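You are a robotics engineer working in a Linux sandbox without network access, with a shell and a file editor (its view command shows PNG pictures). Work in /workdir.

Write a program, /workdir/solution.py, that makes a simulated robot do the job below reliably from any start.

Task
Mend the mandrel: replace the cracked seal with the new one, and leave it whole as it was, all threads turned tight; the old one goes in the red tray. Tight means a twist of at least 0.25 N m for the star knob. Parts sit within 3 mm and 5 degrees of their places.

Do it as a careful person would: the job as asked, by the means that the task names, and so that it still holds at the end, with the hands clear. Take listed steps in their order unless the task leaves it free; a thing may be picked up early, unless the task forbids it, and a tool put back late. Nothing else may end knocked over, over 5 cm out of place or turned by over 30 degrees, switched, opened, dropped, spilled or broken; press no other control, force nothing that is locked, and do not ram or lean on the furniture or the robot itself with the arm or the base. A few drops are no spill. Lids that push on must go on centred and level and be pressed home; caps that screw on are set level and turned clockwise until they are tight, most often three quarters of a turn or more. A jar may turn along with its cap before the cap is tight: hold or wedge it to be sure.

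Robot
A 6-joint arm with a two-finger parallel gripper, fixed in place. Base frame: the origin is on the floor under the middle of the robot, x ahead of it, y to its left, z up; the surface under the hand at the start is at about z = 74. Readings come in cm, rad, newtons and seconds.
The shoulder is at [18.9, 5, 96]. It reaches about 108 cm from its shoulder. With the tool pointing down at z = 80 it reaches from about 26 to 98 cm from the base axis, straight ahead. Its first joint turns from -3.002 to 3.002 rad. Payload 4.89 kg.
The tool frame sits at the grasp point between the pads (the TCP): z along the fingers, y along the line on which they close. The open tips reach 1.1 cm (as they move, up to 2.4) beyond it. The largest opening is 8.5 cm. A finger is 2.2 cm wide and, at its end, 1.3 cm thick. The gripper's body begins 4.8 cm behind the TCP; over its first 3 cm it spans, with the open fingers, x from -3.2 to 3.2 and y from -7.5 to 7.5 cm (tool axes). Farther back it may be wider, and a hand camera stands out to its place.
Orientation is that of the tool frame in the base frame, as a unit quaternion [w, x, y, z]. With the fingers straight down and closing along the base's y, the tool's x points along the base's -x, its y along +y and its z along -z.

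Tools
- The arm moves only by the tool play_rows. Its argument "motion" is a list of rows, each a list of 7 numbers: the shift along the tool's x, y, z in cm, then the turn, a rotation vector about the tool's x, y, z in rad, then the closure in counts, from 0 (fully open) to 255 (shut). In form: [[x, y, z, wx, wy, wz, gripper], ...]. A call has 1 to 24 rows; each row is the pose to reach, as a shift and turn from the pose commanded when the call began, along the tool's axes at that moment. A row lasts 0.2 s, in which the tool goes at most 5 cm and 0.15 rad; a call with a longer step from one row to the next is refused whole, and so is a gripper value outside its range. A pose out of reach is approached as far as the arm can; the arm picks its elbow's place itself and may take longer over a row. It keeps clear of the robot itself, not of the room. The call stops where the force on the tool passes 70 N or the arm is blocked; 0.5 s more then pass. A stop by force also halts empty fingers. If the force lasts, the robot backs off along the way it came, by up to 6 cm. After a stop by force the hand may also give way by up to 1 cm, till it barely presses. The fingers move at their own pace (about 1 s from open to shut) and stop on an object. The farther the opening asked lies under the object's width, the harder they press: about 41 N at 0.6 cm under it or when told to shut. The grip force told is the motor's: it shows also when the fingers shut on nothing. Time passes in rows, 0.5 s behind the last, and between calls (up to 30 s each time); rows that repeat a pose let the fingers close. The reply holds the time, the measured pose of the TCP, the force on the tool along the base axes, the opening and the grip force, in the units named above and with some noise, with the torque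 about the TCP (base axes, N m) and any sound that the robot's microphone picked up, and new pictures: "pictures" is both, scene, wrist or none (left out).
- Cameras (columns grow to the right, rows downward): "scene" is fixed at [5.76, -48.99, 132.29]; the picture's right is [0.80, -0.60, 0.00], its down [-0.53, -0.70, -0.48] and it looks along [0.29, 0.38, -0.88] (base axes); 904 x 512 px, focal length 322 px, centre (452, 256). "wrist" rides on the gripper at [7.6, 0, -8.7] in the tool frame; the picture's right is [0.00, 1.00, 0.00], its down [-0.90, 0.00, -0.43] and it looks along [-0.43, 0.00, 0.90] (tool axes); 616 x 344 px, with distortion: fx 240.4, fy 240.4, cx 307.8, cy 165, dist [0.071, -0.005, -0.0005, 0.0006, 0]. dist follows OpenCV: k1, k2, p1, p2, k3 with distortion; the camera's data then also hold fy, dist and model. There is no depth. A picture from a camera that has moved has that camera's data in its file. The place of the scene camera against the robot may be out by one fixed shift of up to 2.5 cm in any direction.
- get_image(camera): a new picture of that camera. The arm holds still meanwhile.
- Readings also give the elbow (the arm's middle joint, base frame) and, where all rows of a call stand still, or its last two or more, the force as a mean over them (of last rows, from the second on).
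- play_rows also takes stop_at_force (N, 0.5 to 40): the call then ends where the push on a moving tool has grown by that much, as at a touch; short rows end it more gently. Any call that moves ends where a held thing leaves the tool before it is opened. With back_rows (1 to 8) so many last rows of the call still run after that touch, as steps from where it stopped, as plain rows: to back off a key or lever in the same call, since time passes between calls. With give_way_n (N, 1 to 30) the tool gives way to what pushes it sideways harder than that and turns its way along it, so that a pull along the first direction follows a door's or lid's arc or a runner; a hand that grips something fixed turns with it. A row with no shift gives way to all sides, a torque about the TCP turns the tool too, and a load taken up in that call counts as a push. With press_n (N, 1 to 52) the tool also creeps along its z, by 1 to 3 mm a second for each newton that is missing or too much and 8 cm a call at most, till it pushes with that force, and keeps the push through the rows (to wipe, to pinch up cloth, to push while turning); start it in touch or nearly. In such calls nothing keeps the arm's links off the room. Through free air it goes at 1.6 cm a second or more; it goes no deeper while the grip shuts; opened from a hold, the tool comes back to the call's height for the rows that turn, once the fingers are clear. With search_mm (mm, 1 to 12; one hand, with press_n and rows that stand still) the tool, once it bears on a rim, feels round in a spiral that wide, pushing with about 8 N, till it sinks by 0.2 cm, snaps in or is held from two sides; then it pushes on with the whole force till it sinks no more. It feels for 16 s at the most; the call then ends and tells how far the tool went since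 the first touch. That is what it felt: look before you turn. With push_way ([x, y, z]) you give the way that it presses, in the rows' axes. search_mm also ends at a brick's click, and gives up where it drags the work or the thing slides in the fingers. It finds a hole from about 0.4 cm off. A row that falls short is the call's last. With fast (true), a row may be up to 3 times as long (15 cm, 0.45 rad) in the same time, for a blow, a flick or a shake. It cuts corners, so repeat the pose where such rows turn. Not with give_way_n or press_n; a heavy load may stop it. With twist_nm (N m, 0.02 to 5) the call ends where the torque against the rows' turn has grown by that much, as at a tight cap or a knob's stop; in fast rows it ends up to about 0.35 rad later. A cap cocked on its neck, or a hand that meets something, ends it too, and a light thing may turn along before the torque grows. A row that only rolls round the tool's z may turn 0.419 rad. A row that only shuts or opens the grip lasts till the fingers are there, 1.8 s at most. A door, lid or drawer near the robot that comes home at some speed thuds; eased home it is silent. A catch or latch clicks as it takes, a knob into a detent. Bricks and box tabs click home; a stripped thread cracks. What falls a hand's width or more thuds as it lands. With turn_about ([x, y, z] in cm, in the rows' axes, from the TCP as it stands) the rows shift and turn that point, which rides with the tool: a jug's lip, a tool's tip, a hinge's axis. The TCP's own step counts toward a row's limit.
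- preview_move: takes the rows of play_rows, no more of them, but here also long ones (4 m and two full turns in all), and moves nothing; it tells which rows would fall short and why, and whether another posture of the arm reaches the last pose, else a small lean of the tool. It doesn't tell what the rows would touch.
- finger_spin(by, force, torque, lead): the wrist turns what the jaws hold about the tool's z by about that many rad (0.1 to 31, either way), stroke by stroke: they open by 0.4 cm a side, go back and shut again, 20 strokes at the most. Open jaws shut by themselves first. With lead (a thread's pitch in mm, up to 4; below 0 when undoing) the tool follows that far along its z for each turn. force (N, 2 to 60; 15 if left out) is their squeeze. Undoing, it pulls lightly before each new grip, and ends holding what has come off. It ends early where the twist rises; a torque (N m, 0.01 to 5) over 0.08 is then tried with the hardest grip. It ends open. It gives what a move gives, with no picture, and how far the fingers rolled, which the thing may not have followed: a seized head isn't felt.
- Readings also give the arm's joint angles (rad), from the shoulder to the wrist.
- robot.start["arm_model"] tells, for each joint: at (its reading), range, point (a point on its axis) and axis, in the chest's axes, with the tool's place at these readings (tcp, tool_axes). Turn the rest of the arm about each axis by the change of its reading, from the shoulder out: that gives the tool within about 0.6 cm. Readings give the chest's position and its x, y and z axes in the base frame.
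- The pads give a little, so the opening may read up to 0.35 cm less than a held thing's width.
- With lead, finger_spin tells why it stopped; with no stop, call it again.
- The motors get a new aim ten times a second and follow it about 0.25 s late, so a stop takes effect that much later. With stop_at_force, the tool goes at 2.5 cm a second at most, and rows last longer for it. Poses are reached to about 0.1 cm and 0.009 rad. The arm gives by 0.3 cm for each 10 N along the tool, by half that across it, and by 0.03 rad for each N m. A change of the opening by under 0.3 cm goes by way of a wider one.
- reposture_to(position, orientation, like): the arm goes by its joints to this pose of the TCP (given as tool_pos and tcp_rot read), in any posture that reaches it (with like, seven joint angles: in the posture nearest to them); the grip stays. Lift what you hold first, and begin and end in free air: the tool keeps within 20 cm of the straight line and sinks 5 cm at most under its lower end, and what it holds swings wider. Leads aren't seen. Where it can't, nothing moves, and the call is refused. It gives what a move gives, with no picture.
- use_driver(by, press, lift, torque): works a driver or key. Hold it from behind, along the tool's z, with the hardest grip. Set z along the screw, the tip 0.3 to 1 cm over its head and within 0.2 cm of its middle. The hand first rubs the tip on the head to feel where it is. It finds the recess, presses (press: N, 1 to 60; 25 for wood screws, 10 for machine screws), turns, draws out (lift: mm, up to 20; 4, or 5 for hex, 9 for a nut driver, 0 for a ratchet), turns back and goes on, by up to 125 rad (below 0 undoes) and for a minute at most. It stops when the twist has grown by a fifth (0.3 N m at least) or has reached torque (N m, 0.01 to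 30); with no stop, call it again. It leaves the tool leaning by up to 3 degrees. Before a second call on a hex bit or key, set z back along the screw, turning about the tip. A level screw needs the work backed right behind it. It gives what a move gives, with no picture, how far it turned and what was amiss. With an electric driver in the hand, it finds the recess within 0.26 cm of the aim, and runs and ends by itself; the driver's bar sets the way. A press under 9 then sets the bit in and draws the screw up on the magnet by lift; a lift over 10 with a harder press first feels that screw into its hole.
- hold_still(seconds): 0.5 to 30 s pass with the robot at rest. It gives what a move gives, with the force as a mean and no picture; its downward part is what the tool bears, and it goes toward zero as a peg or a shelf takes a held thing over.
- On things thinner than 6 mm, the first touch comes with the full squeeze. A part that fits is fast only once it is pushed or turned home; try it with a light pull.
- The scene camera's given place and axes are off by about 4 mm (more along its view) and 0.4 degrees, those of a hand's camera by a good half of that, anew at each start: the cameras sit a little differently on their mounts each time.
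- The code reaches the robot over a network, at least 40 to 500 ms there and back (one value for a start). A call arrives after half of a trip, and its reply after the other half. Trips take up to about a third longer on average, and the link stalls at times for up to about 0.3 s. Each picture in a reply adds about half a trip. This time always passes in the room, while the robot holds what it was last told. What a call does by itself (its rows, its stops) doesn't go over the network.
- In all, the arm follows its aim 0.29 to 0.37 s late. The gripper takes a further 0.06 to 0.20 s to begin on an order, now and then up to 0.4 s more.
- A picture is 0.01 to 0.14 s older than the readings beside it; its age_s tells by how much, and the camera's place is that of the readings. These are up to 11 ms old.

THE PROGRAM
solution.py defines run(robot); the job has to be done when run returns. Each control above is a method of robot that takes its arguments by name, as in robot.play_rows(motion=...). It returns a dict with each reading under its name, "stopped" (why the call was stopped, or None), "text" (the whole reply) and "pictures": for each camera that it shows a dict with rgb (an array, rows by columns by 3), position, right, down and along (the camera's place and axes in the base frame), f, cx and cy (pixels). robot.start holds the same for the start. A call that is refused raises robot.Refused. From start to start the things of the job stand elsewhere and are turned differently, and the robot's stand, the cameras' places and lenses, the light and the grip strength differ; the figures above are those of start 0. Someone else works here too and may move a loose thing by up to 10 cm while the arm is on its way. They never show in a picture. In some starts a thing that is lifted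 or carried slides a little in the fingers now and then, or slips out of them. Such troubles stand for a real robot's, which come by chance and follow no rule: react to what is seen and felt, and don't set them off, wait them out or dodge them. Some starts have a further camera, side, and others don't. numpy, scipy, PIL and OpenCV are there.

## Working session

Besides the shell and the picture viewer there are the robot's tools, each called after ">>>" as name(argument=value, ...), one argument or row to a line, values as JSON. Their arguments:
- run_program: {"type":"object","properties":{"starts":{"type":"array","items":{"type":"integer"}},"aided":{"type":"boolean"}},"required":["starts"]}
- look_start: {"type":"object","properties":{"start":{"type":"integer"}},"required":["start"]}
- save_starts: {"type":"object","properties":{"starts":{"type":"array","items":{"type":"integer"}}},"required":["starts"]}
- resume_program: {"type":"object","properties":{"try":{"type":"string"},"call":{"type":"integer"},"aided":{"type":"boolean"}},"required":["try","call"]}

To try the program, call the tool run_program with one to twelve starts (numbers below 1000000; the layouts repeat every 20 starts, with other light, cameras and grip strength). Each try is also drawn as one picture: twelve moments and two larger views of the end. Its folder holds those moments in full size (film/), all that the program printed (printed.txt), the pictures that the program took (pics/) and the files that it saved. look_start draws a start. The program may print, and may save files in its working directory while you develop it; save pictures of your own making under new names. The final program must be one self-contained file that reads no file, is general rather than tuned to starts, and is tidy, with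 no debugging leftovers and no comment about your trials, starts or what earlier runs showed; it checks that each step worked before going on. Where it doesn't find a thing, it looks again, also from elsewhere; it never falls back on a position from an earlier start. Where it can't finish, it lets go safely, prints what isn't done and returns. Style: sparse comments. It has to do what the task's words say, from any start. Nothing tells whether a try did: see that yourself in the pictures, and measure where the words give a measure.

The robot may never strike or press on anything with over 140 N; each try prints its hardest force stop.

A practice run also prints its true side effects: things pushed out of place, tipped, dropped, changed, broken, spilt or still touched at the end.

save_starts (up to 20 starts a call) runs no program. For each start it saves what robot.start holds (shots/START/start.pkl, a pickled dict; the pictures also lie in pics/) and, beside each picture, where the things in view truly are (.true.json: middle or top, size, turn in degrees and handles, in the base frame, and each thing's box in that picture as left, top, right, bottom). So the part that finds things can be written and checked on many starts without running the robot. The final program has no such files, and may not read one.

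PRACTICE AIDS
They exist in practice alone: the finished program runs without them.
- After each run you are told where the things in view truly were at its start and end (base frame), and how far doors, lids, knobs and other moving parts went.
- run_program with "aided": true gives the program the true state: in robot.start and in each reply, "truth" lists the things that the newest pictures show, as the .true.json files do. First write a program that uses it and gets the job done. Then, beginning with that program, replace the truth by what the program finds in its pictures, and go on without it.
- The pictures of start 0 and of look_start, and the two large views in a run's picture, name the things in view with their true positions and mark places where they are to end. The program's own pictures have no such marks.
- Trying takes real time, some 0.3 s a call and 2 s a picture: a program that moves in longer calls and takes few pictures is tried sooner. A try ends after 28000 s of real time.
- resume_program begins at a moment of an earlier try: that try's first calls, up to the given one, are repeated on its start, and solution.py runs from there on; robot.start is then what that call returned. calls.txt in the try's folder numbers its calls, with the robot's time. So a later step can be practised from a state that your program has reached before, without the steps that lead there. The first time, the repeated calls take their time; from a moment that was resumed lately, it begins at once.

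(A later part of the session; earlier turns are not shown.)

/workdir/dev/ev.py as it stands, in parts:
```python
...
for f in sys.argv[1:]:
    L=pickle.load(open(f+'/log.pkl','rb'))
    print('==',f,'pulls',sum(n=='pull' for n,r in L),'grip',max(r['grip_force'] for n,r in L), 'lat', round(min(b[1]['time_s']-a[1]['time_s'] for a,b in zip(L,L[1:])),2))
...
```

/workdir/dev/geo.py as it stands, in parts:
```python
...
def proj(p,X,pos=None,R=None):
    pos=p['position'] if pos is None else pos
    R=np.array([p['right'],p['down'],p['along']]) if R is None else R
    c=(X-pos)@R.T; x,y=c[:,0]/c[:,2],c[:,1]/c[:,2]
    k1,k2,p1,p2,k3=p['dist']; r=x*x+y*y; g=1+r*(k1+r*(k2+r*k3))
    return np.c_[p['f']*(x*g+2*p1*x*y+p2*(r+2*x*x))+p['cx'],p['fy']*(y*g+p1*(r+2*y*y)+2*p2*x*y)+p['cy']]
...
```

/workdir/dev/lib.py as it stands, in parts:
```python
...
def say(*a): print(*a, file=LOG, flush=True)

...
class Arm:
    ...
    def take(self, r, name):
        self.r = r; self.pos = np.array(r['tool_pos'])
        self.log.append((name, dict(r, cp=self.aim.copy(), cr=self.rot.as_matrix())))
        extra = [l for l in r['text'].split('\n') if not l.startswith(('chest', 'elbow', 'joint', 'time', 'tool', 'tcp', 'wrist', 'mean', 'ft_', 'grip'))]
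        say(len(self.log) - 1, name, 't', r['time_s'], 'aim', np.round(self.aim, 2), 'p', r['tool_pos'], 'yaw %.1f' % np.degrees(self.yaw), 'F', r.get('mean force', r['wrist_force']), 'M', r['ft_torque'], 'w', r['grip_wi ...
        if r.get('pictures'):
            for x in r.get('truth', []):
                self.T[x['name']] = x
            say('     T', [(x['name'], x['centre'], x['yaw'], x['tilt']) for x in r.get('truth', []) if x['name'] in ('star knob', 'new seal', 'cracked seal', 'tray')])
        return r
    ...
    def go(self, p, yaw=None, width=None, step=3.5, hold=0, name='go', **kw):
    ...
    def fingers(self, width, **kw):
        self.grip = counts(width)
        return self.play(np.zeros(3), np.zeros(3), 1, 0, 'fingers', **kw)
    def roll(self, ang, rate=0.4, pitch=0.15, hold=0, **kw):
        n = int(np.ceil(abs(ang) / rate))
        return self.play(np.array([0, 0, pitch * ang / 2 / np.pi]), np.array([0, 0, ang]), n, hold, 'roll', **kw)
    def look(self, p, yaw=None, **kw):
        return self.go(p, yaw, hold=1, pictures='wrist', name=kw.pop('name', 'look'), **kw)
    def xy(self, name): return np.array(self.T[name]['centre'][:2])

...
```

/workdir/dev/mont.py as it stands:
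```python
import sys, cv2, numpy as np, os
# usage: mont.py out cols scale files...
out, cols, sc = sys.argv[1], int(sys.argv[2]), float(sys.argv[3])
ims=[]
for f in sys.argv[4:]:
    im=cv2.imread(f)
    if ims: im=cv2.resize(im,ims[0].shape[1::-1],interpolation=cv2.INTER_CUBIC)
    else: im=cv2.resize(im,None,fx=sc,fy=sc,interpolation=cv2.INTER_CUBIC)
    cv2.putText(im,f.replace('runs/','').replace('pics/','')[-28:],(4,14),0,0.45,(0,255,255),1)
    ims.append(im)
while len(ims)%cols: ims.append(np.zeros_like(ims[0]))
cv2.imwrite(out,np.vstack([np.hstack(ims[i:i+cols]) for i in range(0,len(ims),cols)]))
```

View /workdir/start0/pics/000_scene.png

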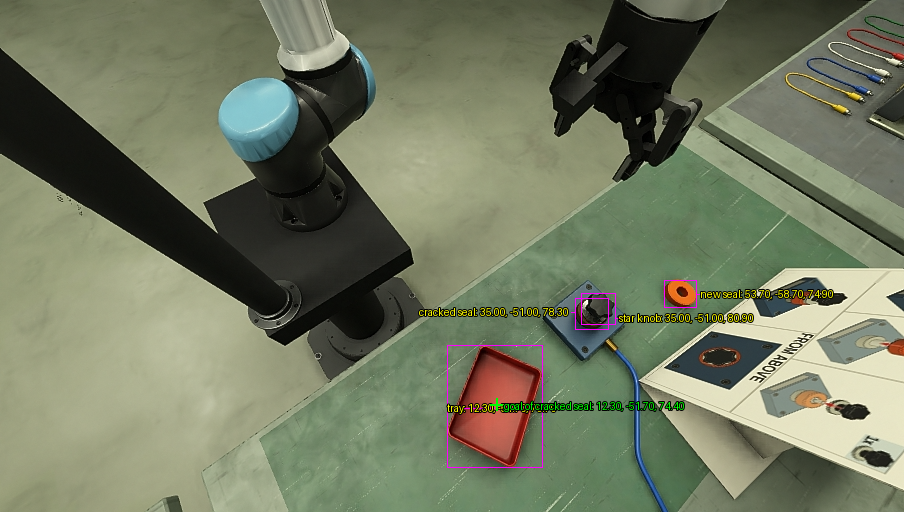

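```bash
cd /workdir; p=runs/009_start1/pics; python3 dev/mont.py dev/m.png 3 0.85 $p/000_wrist.png $p/002_wrist.png $p/003_wrist.png $p/005_wrist.png $p/008_wrist.png $p/063_wrist.png $p/065_wrist.png $p/069_wrist.png $p/070_wrist.png $p/073_wrist.png $p/076_wrist.png $p/082_wrist.png $p/084_wrist.png $p/088_wrist.png $p/089_wrist.png; cat runs/009_start1/calls.txt | head -5
```

```text
1 0.9 s play_rows
2 4.0 s play_rows
3 7.9 s play_rows
4 12.0 s play_rows
5 15.9 s play_rows
```

View /workdir/dev/m.png

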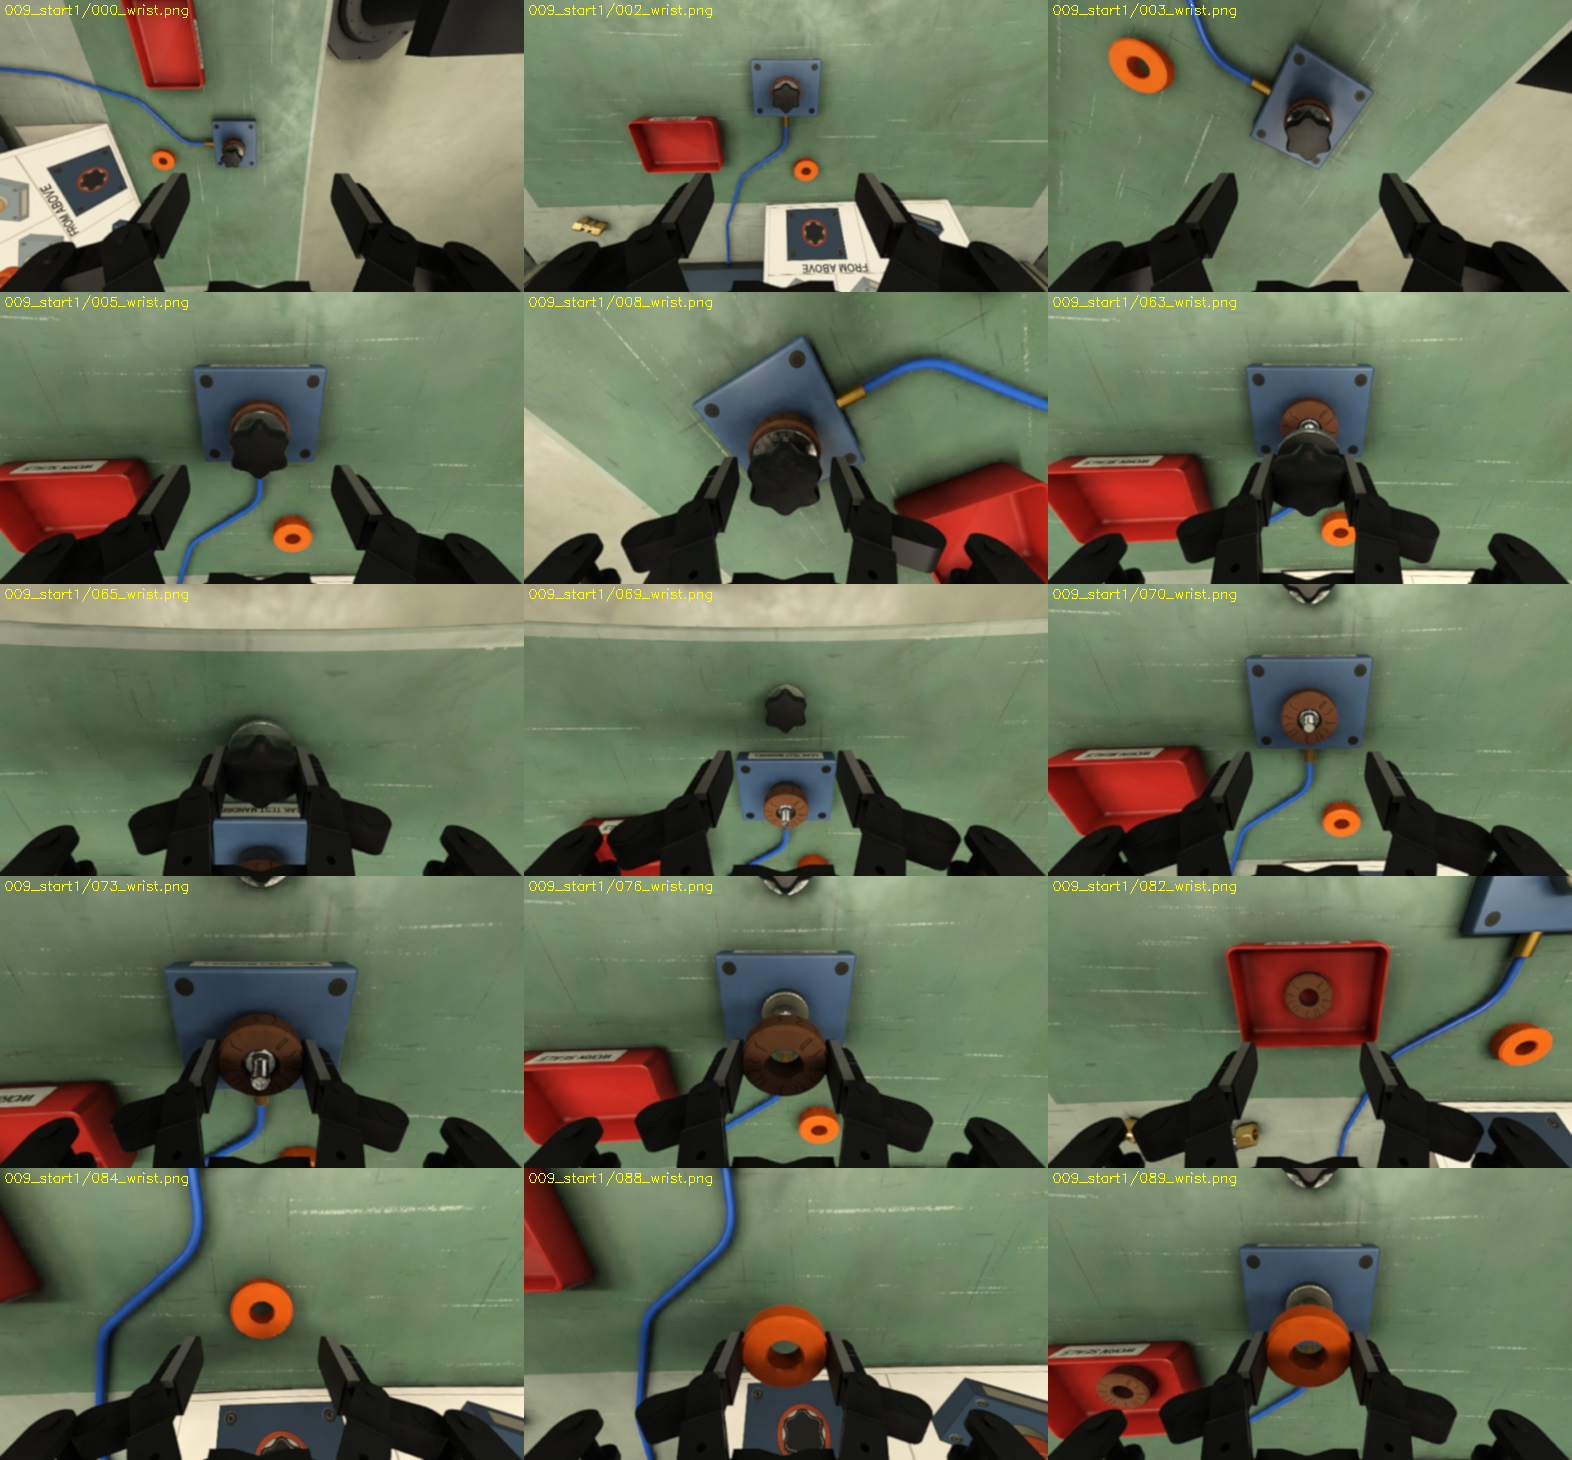

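```bash
cd /workdir; cat > dev/sel.py <<'E'
import pickle,sys,numpy as np,cv2
# sel.py out cols scale name occurrence runs...
out,cols,sc,name,k=sys.argv[1],int(sys.argv[2]),float(sys.argv[3]),sys.argv[4],int(sys.argv[5])
ims=[]
for f in sys.argv[6:]:
    L=[r for n,r in pickle.load(open(f+'/log.pkl','rb')) if n==name and 'wrist' in r.get('pictures',{})]
    if len(L)<=k or len(L)<-k: continue
    im=cv2.resize(L[k]['pictures']['wrist']['rgb'][:,:,::-1],None,fx=sc,fy=sc,interpolation=cv2.INTER_CUBIC)
    cv2.putText(im,f[5:],(4,14),0,0.45,(0,255,255),1); ims.append(im)
while len(ims)%cols: ims.append(np.zeros_like(ims[0]))
cv2.imwrite(out,np.vstack([np.hstack(ims[i:i+cols]) for i in range(0,len(ims),cols)]))
E
python3 dev/sel.py dev/m.png 3 0.85 survey 0 runs/009_start*; python3 dev/sel.py dev/z.png 3 0.85 "knob held" 0 runs/009_start*
```

```text
(no output)
```

View /workdir/dev/m.png

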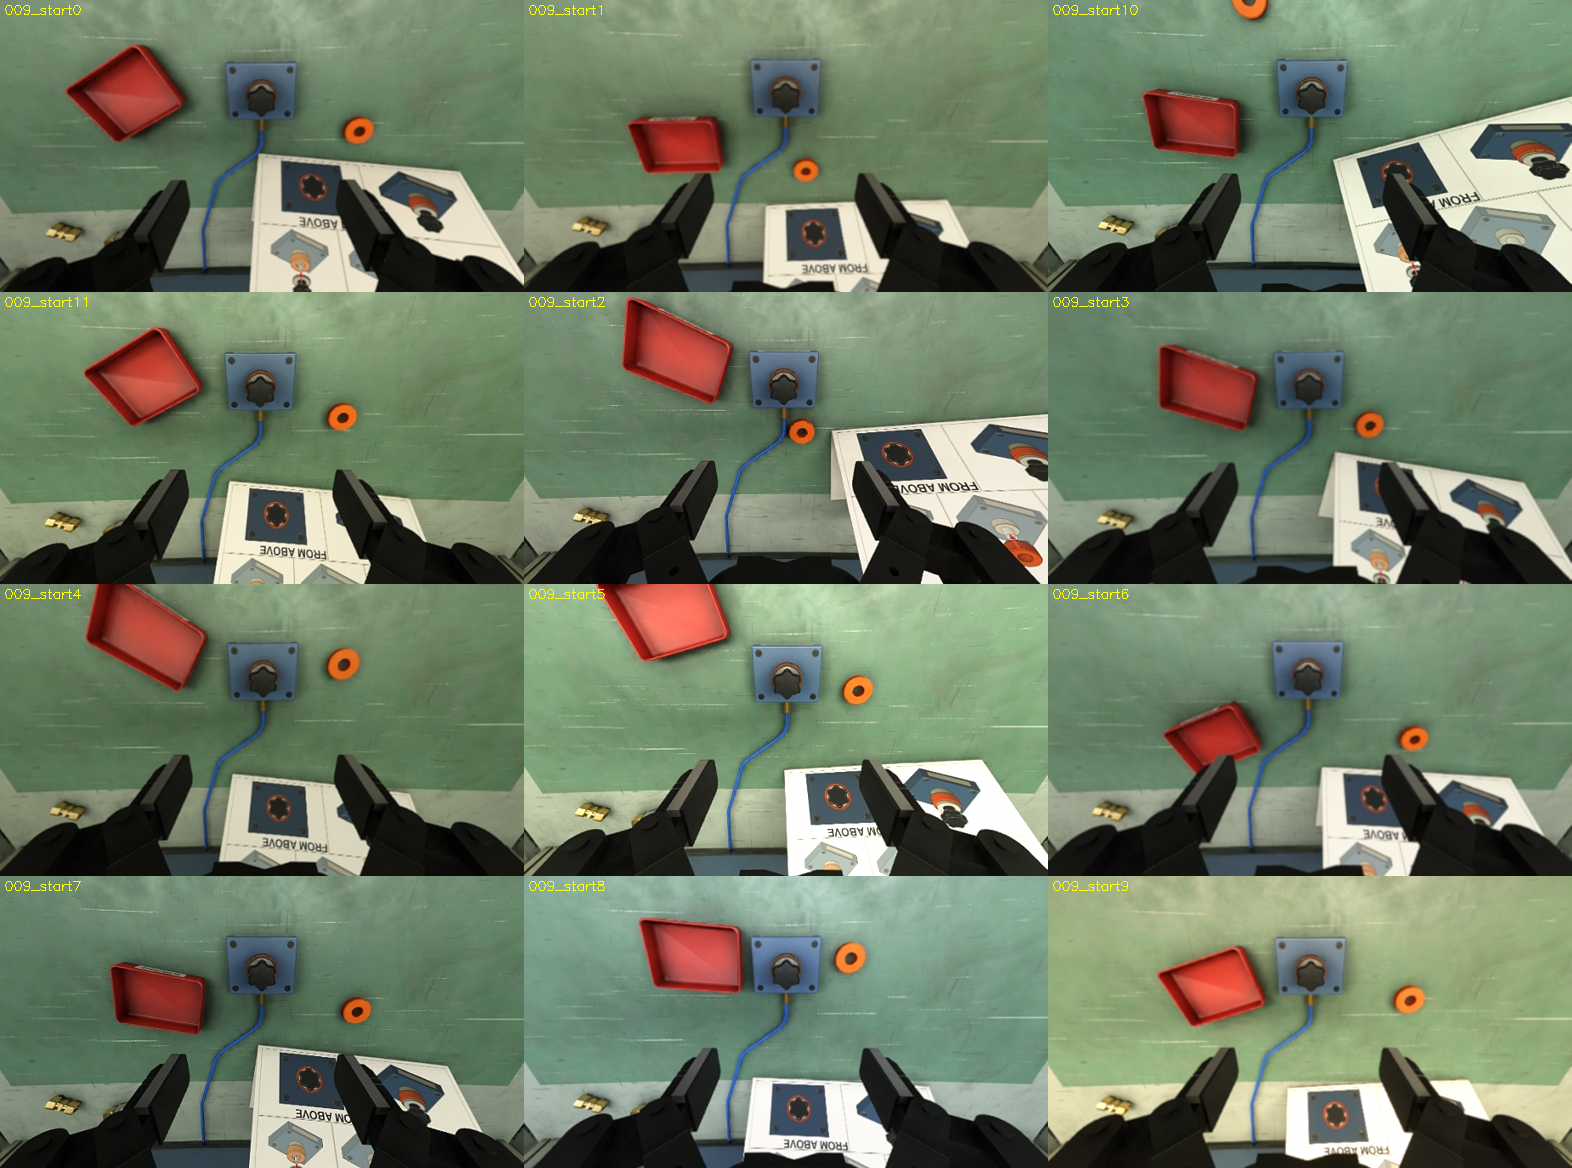

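View /workdir/dev/z.png

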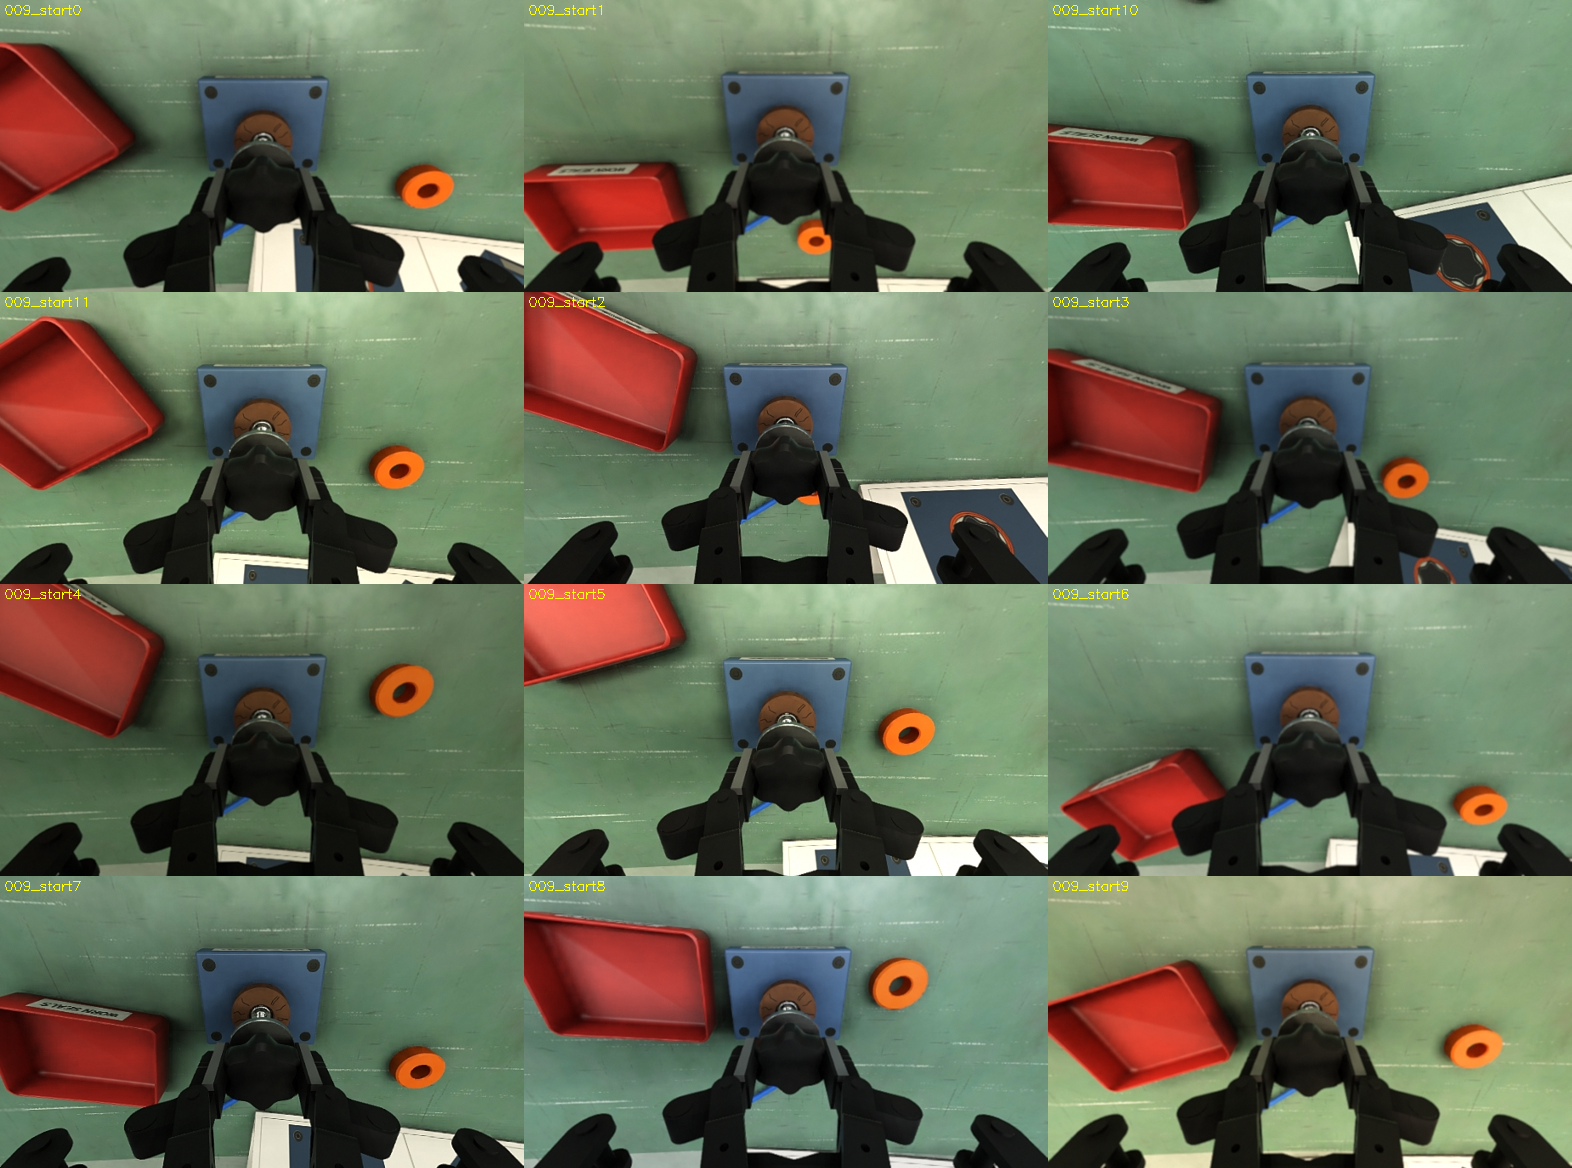

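```bash
cd /workdir; cat > dev/stat.py <<'E'
exec(open('dev/geo.py').read().split('def spots')[0])
import glob
for s in range(20):
    r=pickle.load(open(f'shots/{s}/start.pkl','rb')); p=r['pictures']['wrist']; q=r['tcp_rot'];T=Rot.from_quat(q[1:]+q[:1])
    t={x['name']:x for x in __import__('json').load(open(f'shots/{s}/pics/000_scene.true.json'))['things']}
    print(s,r['tool_pos'],T.inv().apply(p['position']-np.array(r['tool_pos'])),T.inv().apply(p['along']),p['f'],p['cx'],p['cy'],t['star knob']['centre'][:2],np.round(r['pictures']['scene']['position']))
print(r['arm_model'])
for s in range(12):
    L=pickle.load(open(f'runs/009_start{s}/log.pkl','rb'))
    def col(name,k,X):
        R=[r for n,r in L if n==name and 'wrist' in r.get('pictures',{})]
        if not R: return np.zeros(3)
        r=R[k]; p=r['pictures']['wrist']; t={x['name']:np.array(x['centre']) for x in r['truth'] if 'centre' in x}
        try: uv=proj(p,X(t)).round().astype(int)
        except KeyError: return np.zeros(3)
        return np.median(p['rgb'][uv[:,1],uv[:,0]],0)
    a=np.linspace(0,6.28,30); C=np.c_[np.cos(a),np.sin(a),0*a]
    mat=col('survey',0,lambda t:t['star knob']+C*11-[0,0,6.9])
    out=[col('survey',0,lambda t:t['star knob']+C*4.2-[0,0,4.7]),col('new seal',0,lambda t:t['new seal']+C*1.8+[0,0,.9]),col('old on',0,lambda t:t['cracked seal']+C*1.8+[0,0,.9]),col('old in tray',0,lambda t:t['cracked seal']+C*1.8+[0,0,.9]),col('old in tray',0,lambda t:t['tray']+C*4-[0,0,1.3]),col('survey',0,lambda t:t['star knob']+C+[0,0,1.8])]
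    print(s,mat,*[np.round(o/mat*[110,145,110]).astype(int) for o in out])
E
python3 dev/stat.py
```

```text
0 [34.94, -37.25, 106.01] [ 7.51 -0.02 -8.91] [-0.431  0.     0.902] 240.4 307.8 165.0 [35.0, -51.0] [  6. -49. 132.]
1 [21.01, -49.81, 109.88] [ 7.62 -0.02 -8.66] [-0.43  -0.002  0.903] 240.4 307.8 165.0 [35.0, -56.0] [ 39. -50. 132.]
2 [9.54, -49.27, 107.53] [ 7.428  0.01  -8.815] [-0.432  0.     0.902] 240.4 307.8 165.0 [45.0, -46.0] [ 22. -64. 132.]
3 [40.33, -36.0, 101.53] [ 7.61 -0.08 -8.94] [-0.43  -0.001  0.903] 240.4 307.8 165.0 [40.0, -46.0] [ 22. -49. 132.]
4 [11.09, -51.3, 107.71] [ 7.678  0.09  -8.875] [-0.432  0.001  0.902] 240.4 307.8 165.0 [45.0, -51.0] [ 39. -64. 132.]
5 [10.6, -42.36, 105.29] [ 7.56   0.005 -8.75 ] [-0.429  0.001  0.903] 240.4 307.8 165.0 [50.0, -51.0] [ 40. -64. 148.]
6 [41.37, -13.7, 101.49] [ 7.648  0.02  -8.765] [-0.431 -0.     0.903] 240.4 307.8 165.0 [50.0, -51.0] [  7. -50. 149.]
7 [38.83, -36.74, 101.3] [ 7.67   0.178 -8.89 ] [-0.432 -0.001  0.902] 240.4 307.8 165.0 [40.0, -56.0] [ 39.  64. 149.]
8 [36.41, -46.77, 106.52] [ 7.6   -0.185 -8.74 ] [-0.431  0.001  0.902] 240.4 307.8 165.0 [50.0, -51.0] [ 22. -65. 148.]
9 [62.18, -13.53, 101.46] [ 7.57  -0.133 -8.83 ] [-0.431 -0.     0.902] 240.4 307.8 165.0 [35.0, -51.0] [ 40. -64. 132.]
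10 [51.39, -29.3, 108.79] [ 7.65  -0.033 -8.71 ] [-0.429  0.002  0.903] 240.4 307.8 165.0 [45.0, -46.0] [ 42.  64. 133.]
11 [41.5, -17.91, 106.15] [ 7.58   0.022 -8.87 ] [-0.428  0.001  0.904] 240.4 307.8 165.0 [40.0, -56.0] [ 21.  48. 134.]
12 [0.88, -55.96, 110.92] [ 7.54  -0.052 -8.85 ] [-0.431 -0.002  0.902] 240.4 307.8 165.0 [30.0, -56.0] [ 38. -50. 132.]
13 [43.44, -39.62, 108.73] [ 7.56  -0.135 -8.81 ] [-0.429 -0.     0.903] 240.4 307.8 165.0 [35.0, -56.0] [ 41. -65. 132.]
14 [26.53, -36.35, 104.47] [ 7.71  -0.057 -8.73 ] [-0.43   0.001  0.903] 240.4 307.8 165.0 [50.0, -61.0] [  6. -66. 149.]
15 [7.53, -51.58, 110.48] [ 7.58 -0.11 -8.8 ] [-0.43   0.002  0.903] 240.4 307.8 165.0 [50.0, -46.0] [ 40. -64. 148.]
16 [35.6, -39.52, 107.96] [ 7.462 -0.04  -8.865] [-0.427 -0.     0.904] 240.4 307.8 165.0 [40.0, -51.0] [ 23. -64. 132.]
17 [47.62, -11.87, 102.69] [ 7.58 -0.09 -8.9 ] [-0.429  0.001  0.903] 240.4 307.8 165.0 [40.0, -46.0] [ 39. -49. 148.]
18 [18.96, -39.06, 109.58] [ 7.55  -0.013 -8.92 ] [-0.43   0.     0.903] 240.4 307.8 165.0 [40.0, -56.0] [  6. -64. 132.]
19 [35.95, -27.97, 102.27] [ 7.52 -0.06 -8.91] [-0.429  0.     0.903] 240.4 307.8 165.0 [35.0, -51.0] [  6. -65. 148.]Traceback (most recent call last):
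  File "/workdir/dev/stat.py", line 7, in <module>
    print(r['arm_model'])
          ~^^^^^^^^^^^^^
KeyError: 'arm_model'
```

```bash
cd /workdir; cat > dev/crop.py <<'E'
exec(open('dev/geo.py').read().split('def spots')[0])
# crop.py out name occurrence thing half runs...
out,name,k,thing,h=sys.argv[1],sys.argv[2],int(sys.argv[3]),sys.argv[4],int(sys.argv[5])
ims=[]
for f in sys.argv[6:]:
    R=[r for n,r in pickle.load(open(f+'/log.pkl','rb')) if n==name and 'wrist' in r.get('pictures',{})]
    if len(R)<=k or len(R)<-k: continue
    r=R[k]; p=r['pictures']['wrist']; t=[x for x in r['truth'] if x['name']==thing]
    if not t: continue
    u,v=proj(p,np.array([t[0]['centre']]))[0]
    im=cv2.getRectSubPix(np.ascontiguousarray(p['rgb'][:,:,::-1]),(2*h,2*h),(float(u),float(v)))
    im=(255*(im/255)**0.7).astype(np.uint8)
    ims.append(cv2.resize(im,(300,300),interpolation=cv2.INTER_CUBIC))
while len(ims)%5: ims.append(np.zeros_like(ims[0]))
cv2.imwrite(out,np.vstack([np.hstack(ims[i:i+5]) for i in range(0,len(ims),5)]))
E
python3 dev/crop.py dev/a.png "knob parked" 0 "star knob" 50 runs/009_start{0,1,4,7,8};python3 dev/crop.py dev/b.png "knob parked" 1 "star knob" 50 runs/009_start{0,1,4,7,8}; python3 dev/crop.py dev/c.png "knob parked" 2 "star knob" 60 runs/009_start{0,1,4,7,8};python3 dev/crop.py dev/d.png "calib" 1 "star knob" 70 runs/009_start{0,1,4,7,8}; python3 -c "
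import cv2,numpy as np
cv2.imwrite('dev/m.png',np.vstack([cv2.imread(f'dev/{c}.png') for c in 'abcd']))"
```

```text
(no output)
```

View /workdir/dev/m.png

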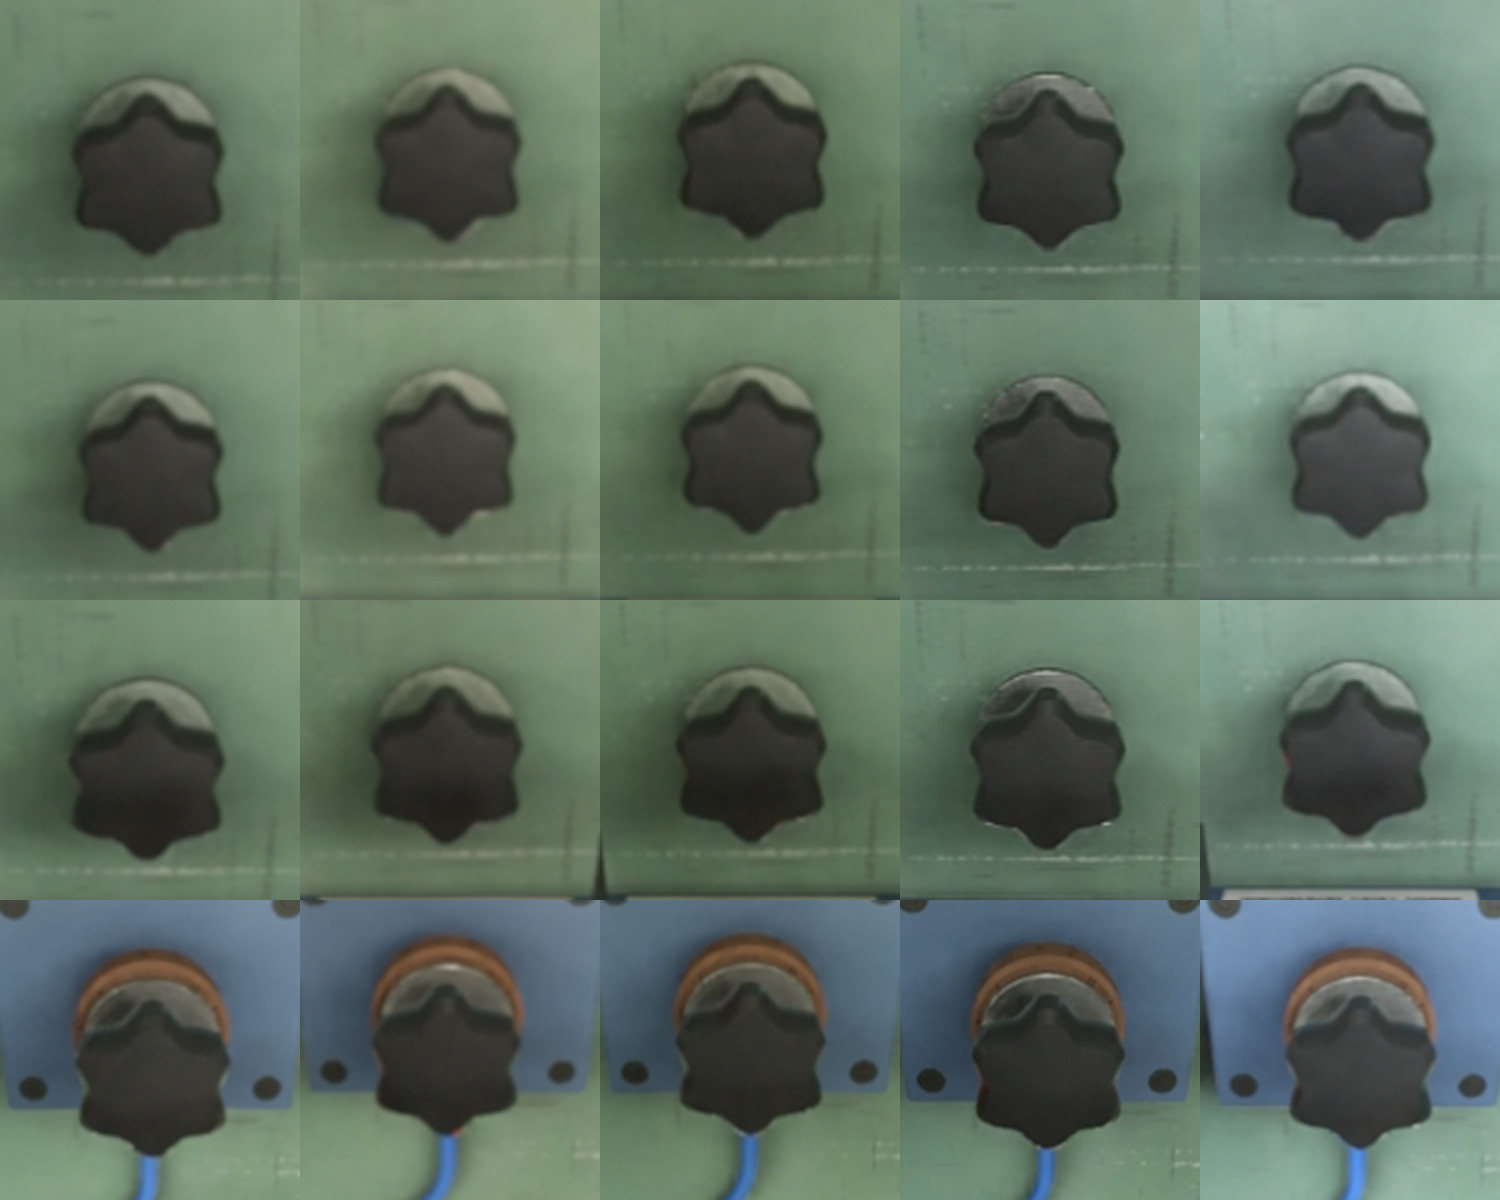

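```bash
cd /workdir; sed -i "/arm_model/d; s/^    print(s,r\['tool_pos'\].*/    pass/" dev/stat.py; python3 dev/stat.py
cat > dev/e7.py <<'E'

def job(a):
    k = a.xy('star knob'); S = np.radians(240)
    rng = np.random.default_rng(int(abs(a.aim[0] * 1000 + a.aim[1] * 77)))
    a.go([*a.aim[:2], max(a.aim[2], 104)])
    a.look([*k, 104], H, name='survey')
    a.look([*k, 90], H + S / 2, name='calib')
    a.look([*k, 86], H, name='calib')
    a.look([*k, 90], H - S / 2, name='calib')
    for far in (5, 60):
        d = a.rot.inv().apply([far, -far * 0.3, 0])
        r = a.robot.preview_move(motion=[[*map(float, d), 0, 0, 0, 0]])
        say('preview', {x: r[x] for x in r if x != 'pictures'})
    a.go([*k, 82.7], H - S / 2, width=5.8, step=2, hold=1)
    for i in range(14):
        a.fingers(0)
        a.roll(-S)
        z = a.aim[2]
        if i >= 8:
            r = a.go(a.aim + [0, 0, 0.6], step=0.1, stop_at_force=7, name='pull', hold=1)
            if not r['stopped']: break
            a.go([*a.aim[:2], z])
        a.fingers(5.6)
        a.roll(S, pitch=0)
    a.go(a.aim + [0, 0, 2.5], step=1)
    a.roll(S / 2, pitch=0)
    def drop(name, ang, z):
        r = rng.uniform(1, 8.5)
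        p = k + r * np.array([np.cos(ang), np.sin(ang)])
        a.go([*a.aim[:2], z]); a.go([*p, z], hold=1)
        a.fingers(7)
        a.look([*k, 104], H, width=8.5, name='after ' + name)
        x = a.T[name]
        print('DROP', name, 'at', np.round(p - k, 1), 'rests', np.round(np.array(x['centre']) - [*k, 74], 1), x['tilt'], x['foot_top_z'])
        c = a.xy(name)
        if x['centre'][2] < 70 or np.linalg.norm(c - [6, 0]) > 88: return
        a.look([*(c + [0, -3]), 92], H, name='v ' + name)
        a.look([*(c + [6, -3]), 88], H, name='v ' + name)
        a.look([*(c + [-6, -3]), 88], H, name='v ' + name)
        a.look([*(c + [0, 0]), 88], H, name='v ' + name)
    drop('star knob', rng.choice([0, np.pi]) + rng.uniform(-0.5, 0.5), 85.5)
    a.go([*k, 88], H, width=6.5, hold=1)
    if not a.go([*k, 79.8], H, step=0.5, stop_at_force=8)['stopped']:
        a.fingers(0)
        t = a.xy('tray') - k
        drop('cracked seal', np.arctan2(t[1], t[0]), 85)
    a.go([*a.aim[:2], 90])
    for i in range(3):
        s = a.xy('new seal')
        if np.linalg.norm(s - [6, 0]) > 89: return
        a.go([*s, 90], H)
        a.look([*s, 83], H, width=7, name='new seal')
        if np.linalg.norm(s - a.xy('new seal')) < 0.3: break
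        a.go([*s, 90])
    a.go([*s, 76.5], H, step=2)
    a.fingers(0)
    drop('new seal', np.arctan2(*(s - k)[::-1]), 85)
E
cat dev/lib.py dev/e7.py > solution.py; tail -c 300 dev/lib.py
```

```text
0 [107.  130.5 103. ] [ 69  94 110] [226 103  26] [94 63 35] [101  68  40] [129  34  25] [40 42 36]
1 [113. 137. 106.] [ 69  92 107] [222  99  23] [92 61 35] [97 64 36] [132  32  24] [42 42 35]
2 [116.5 132.  103.5] [ 71 105 125] [234 115  27] [94 71 43] [110  80  49] [136  40  32] [43 49 43]
3 [ 99.5 123.5 101. ] [ 70 100 115] [247 117  27] [93 66 39] [91 63 35] [123  31  22] [41 46 39]
4 [ 87. 111.  80.] [ 78 106 131] [257 116  26] [99 65 38] [108  72  41] [138  34  28] [48 50 43]
5 [134.5 162.  126.5] [ 74 105 119] [209 120  30] [96 69 41] [100  70  40] [119  34  25] [46 51 42]
6 [117. 146. 119.] [ 71  97 111] [237 116  31] [91 60 35] [107  72  43] [139  35  26] [43 45 38]
7 [ 94. 123. 101.] [ 67  91 107] [256 113  28] [97 65 37] [108  73  42] [139  35  27] [40 42 35]
8 [148.  134.  111.5] [ 58 114 136] [186 133  40] [81 79 50] [82 80 50] [109  45  37] [38 57 52]
9 [151.5 170.5 125.5] [ 73 100 111] [185 117  47] [91 65 36] [104  74  43] [134  40  30] [44 46 38]
10 [109. 143. 115.] [ 69  94 108] [209  90  21] [99 67 39] [97 65 38] [130  35  27] [42 45 37]
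11 [111.5 135.  101.5] [ 72  99 116] [241 118  28] [116  83  47] [123  85  49] [140  39  30] [43 47 39]
:
        return self.go(p, yaw, hold=1, pictures='wrist', name=kw.pop('name', 'look'), **kw)
    def xy(self, name): return np.array(self.T[name]['centre'][:2])

H = np.pi / 2
def run(robot):
    a = Arm(robot)
    try:
        job(a)
    finally:
        pickle.dump(a.log, open('log.pkl', 'wb'))
```

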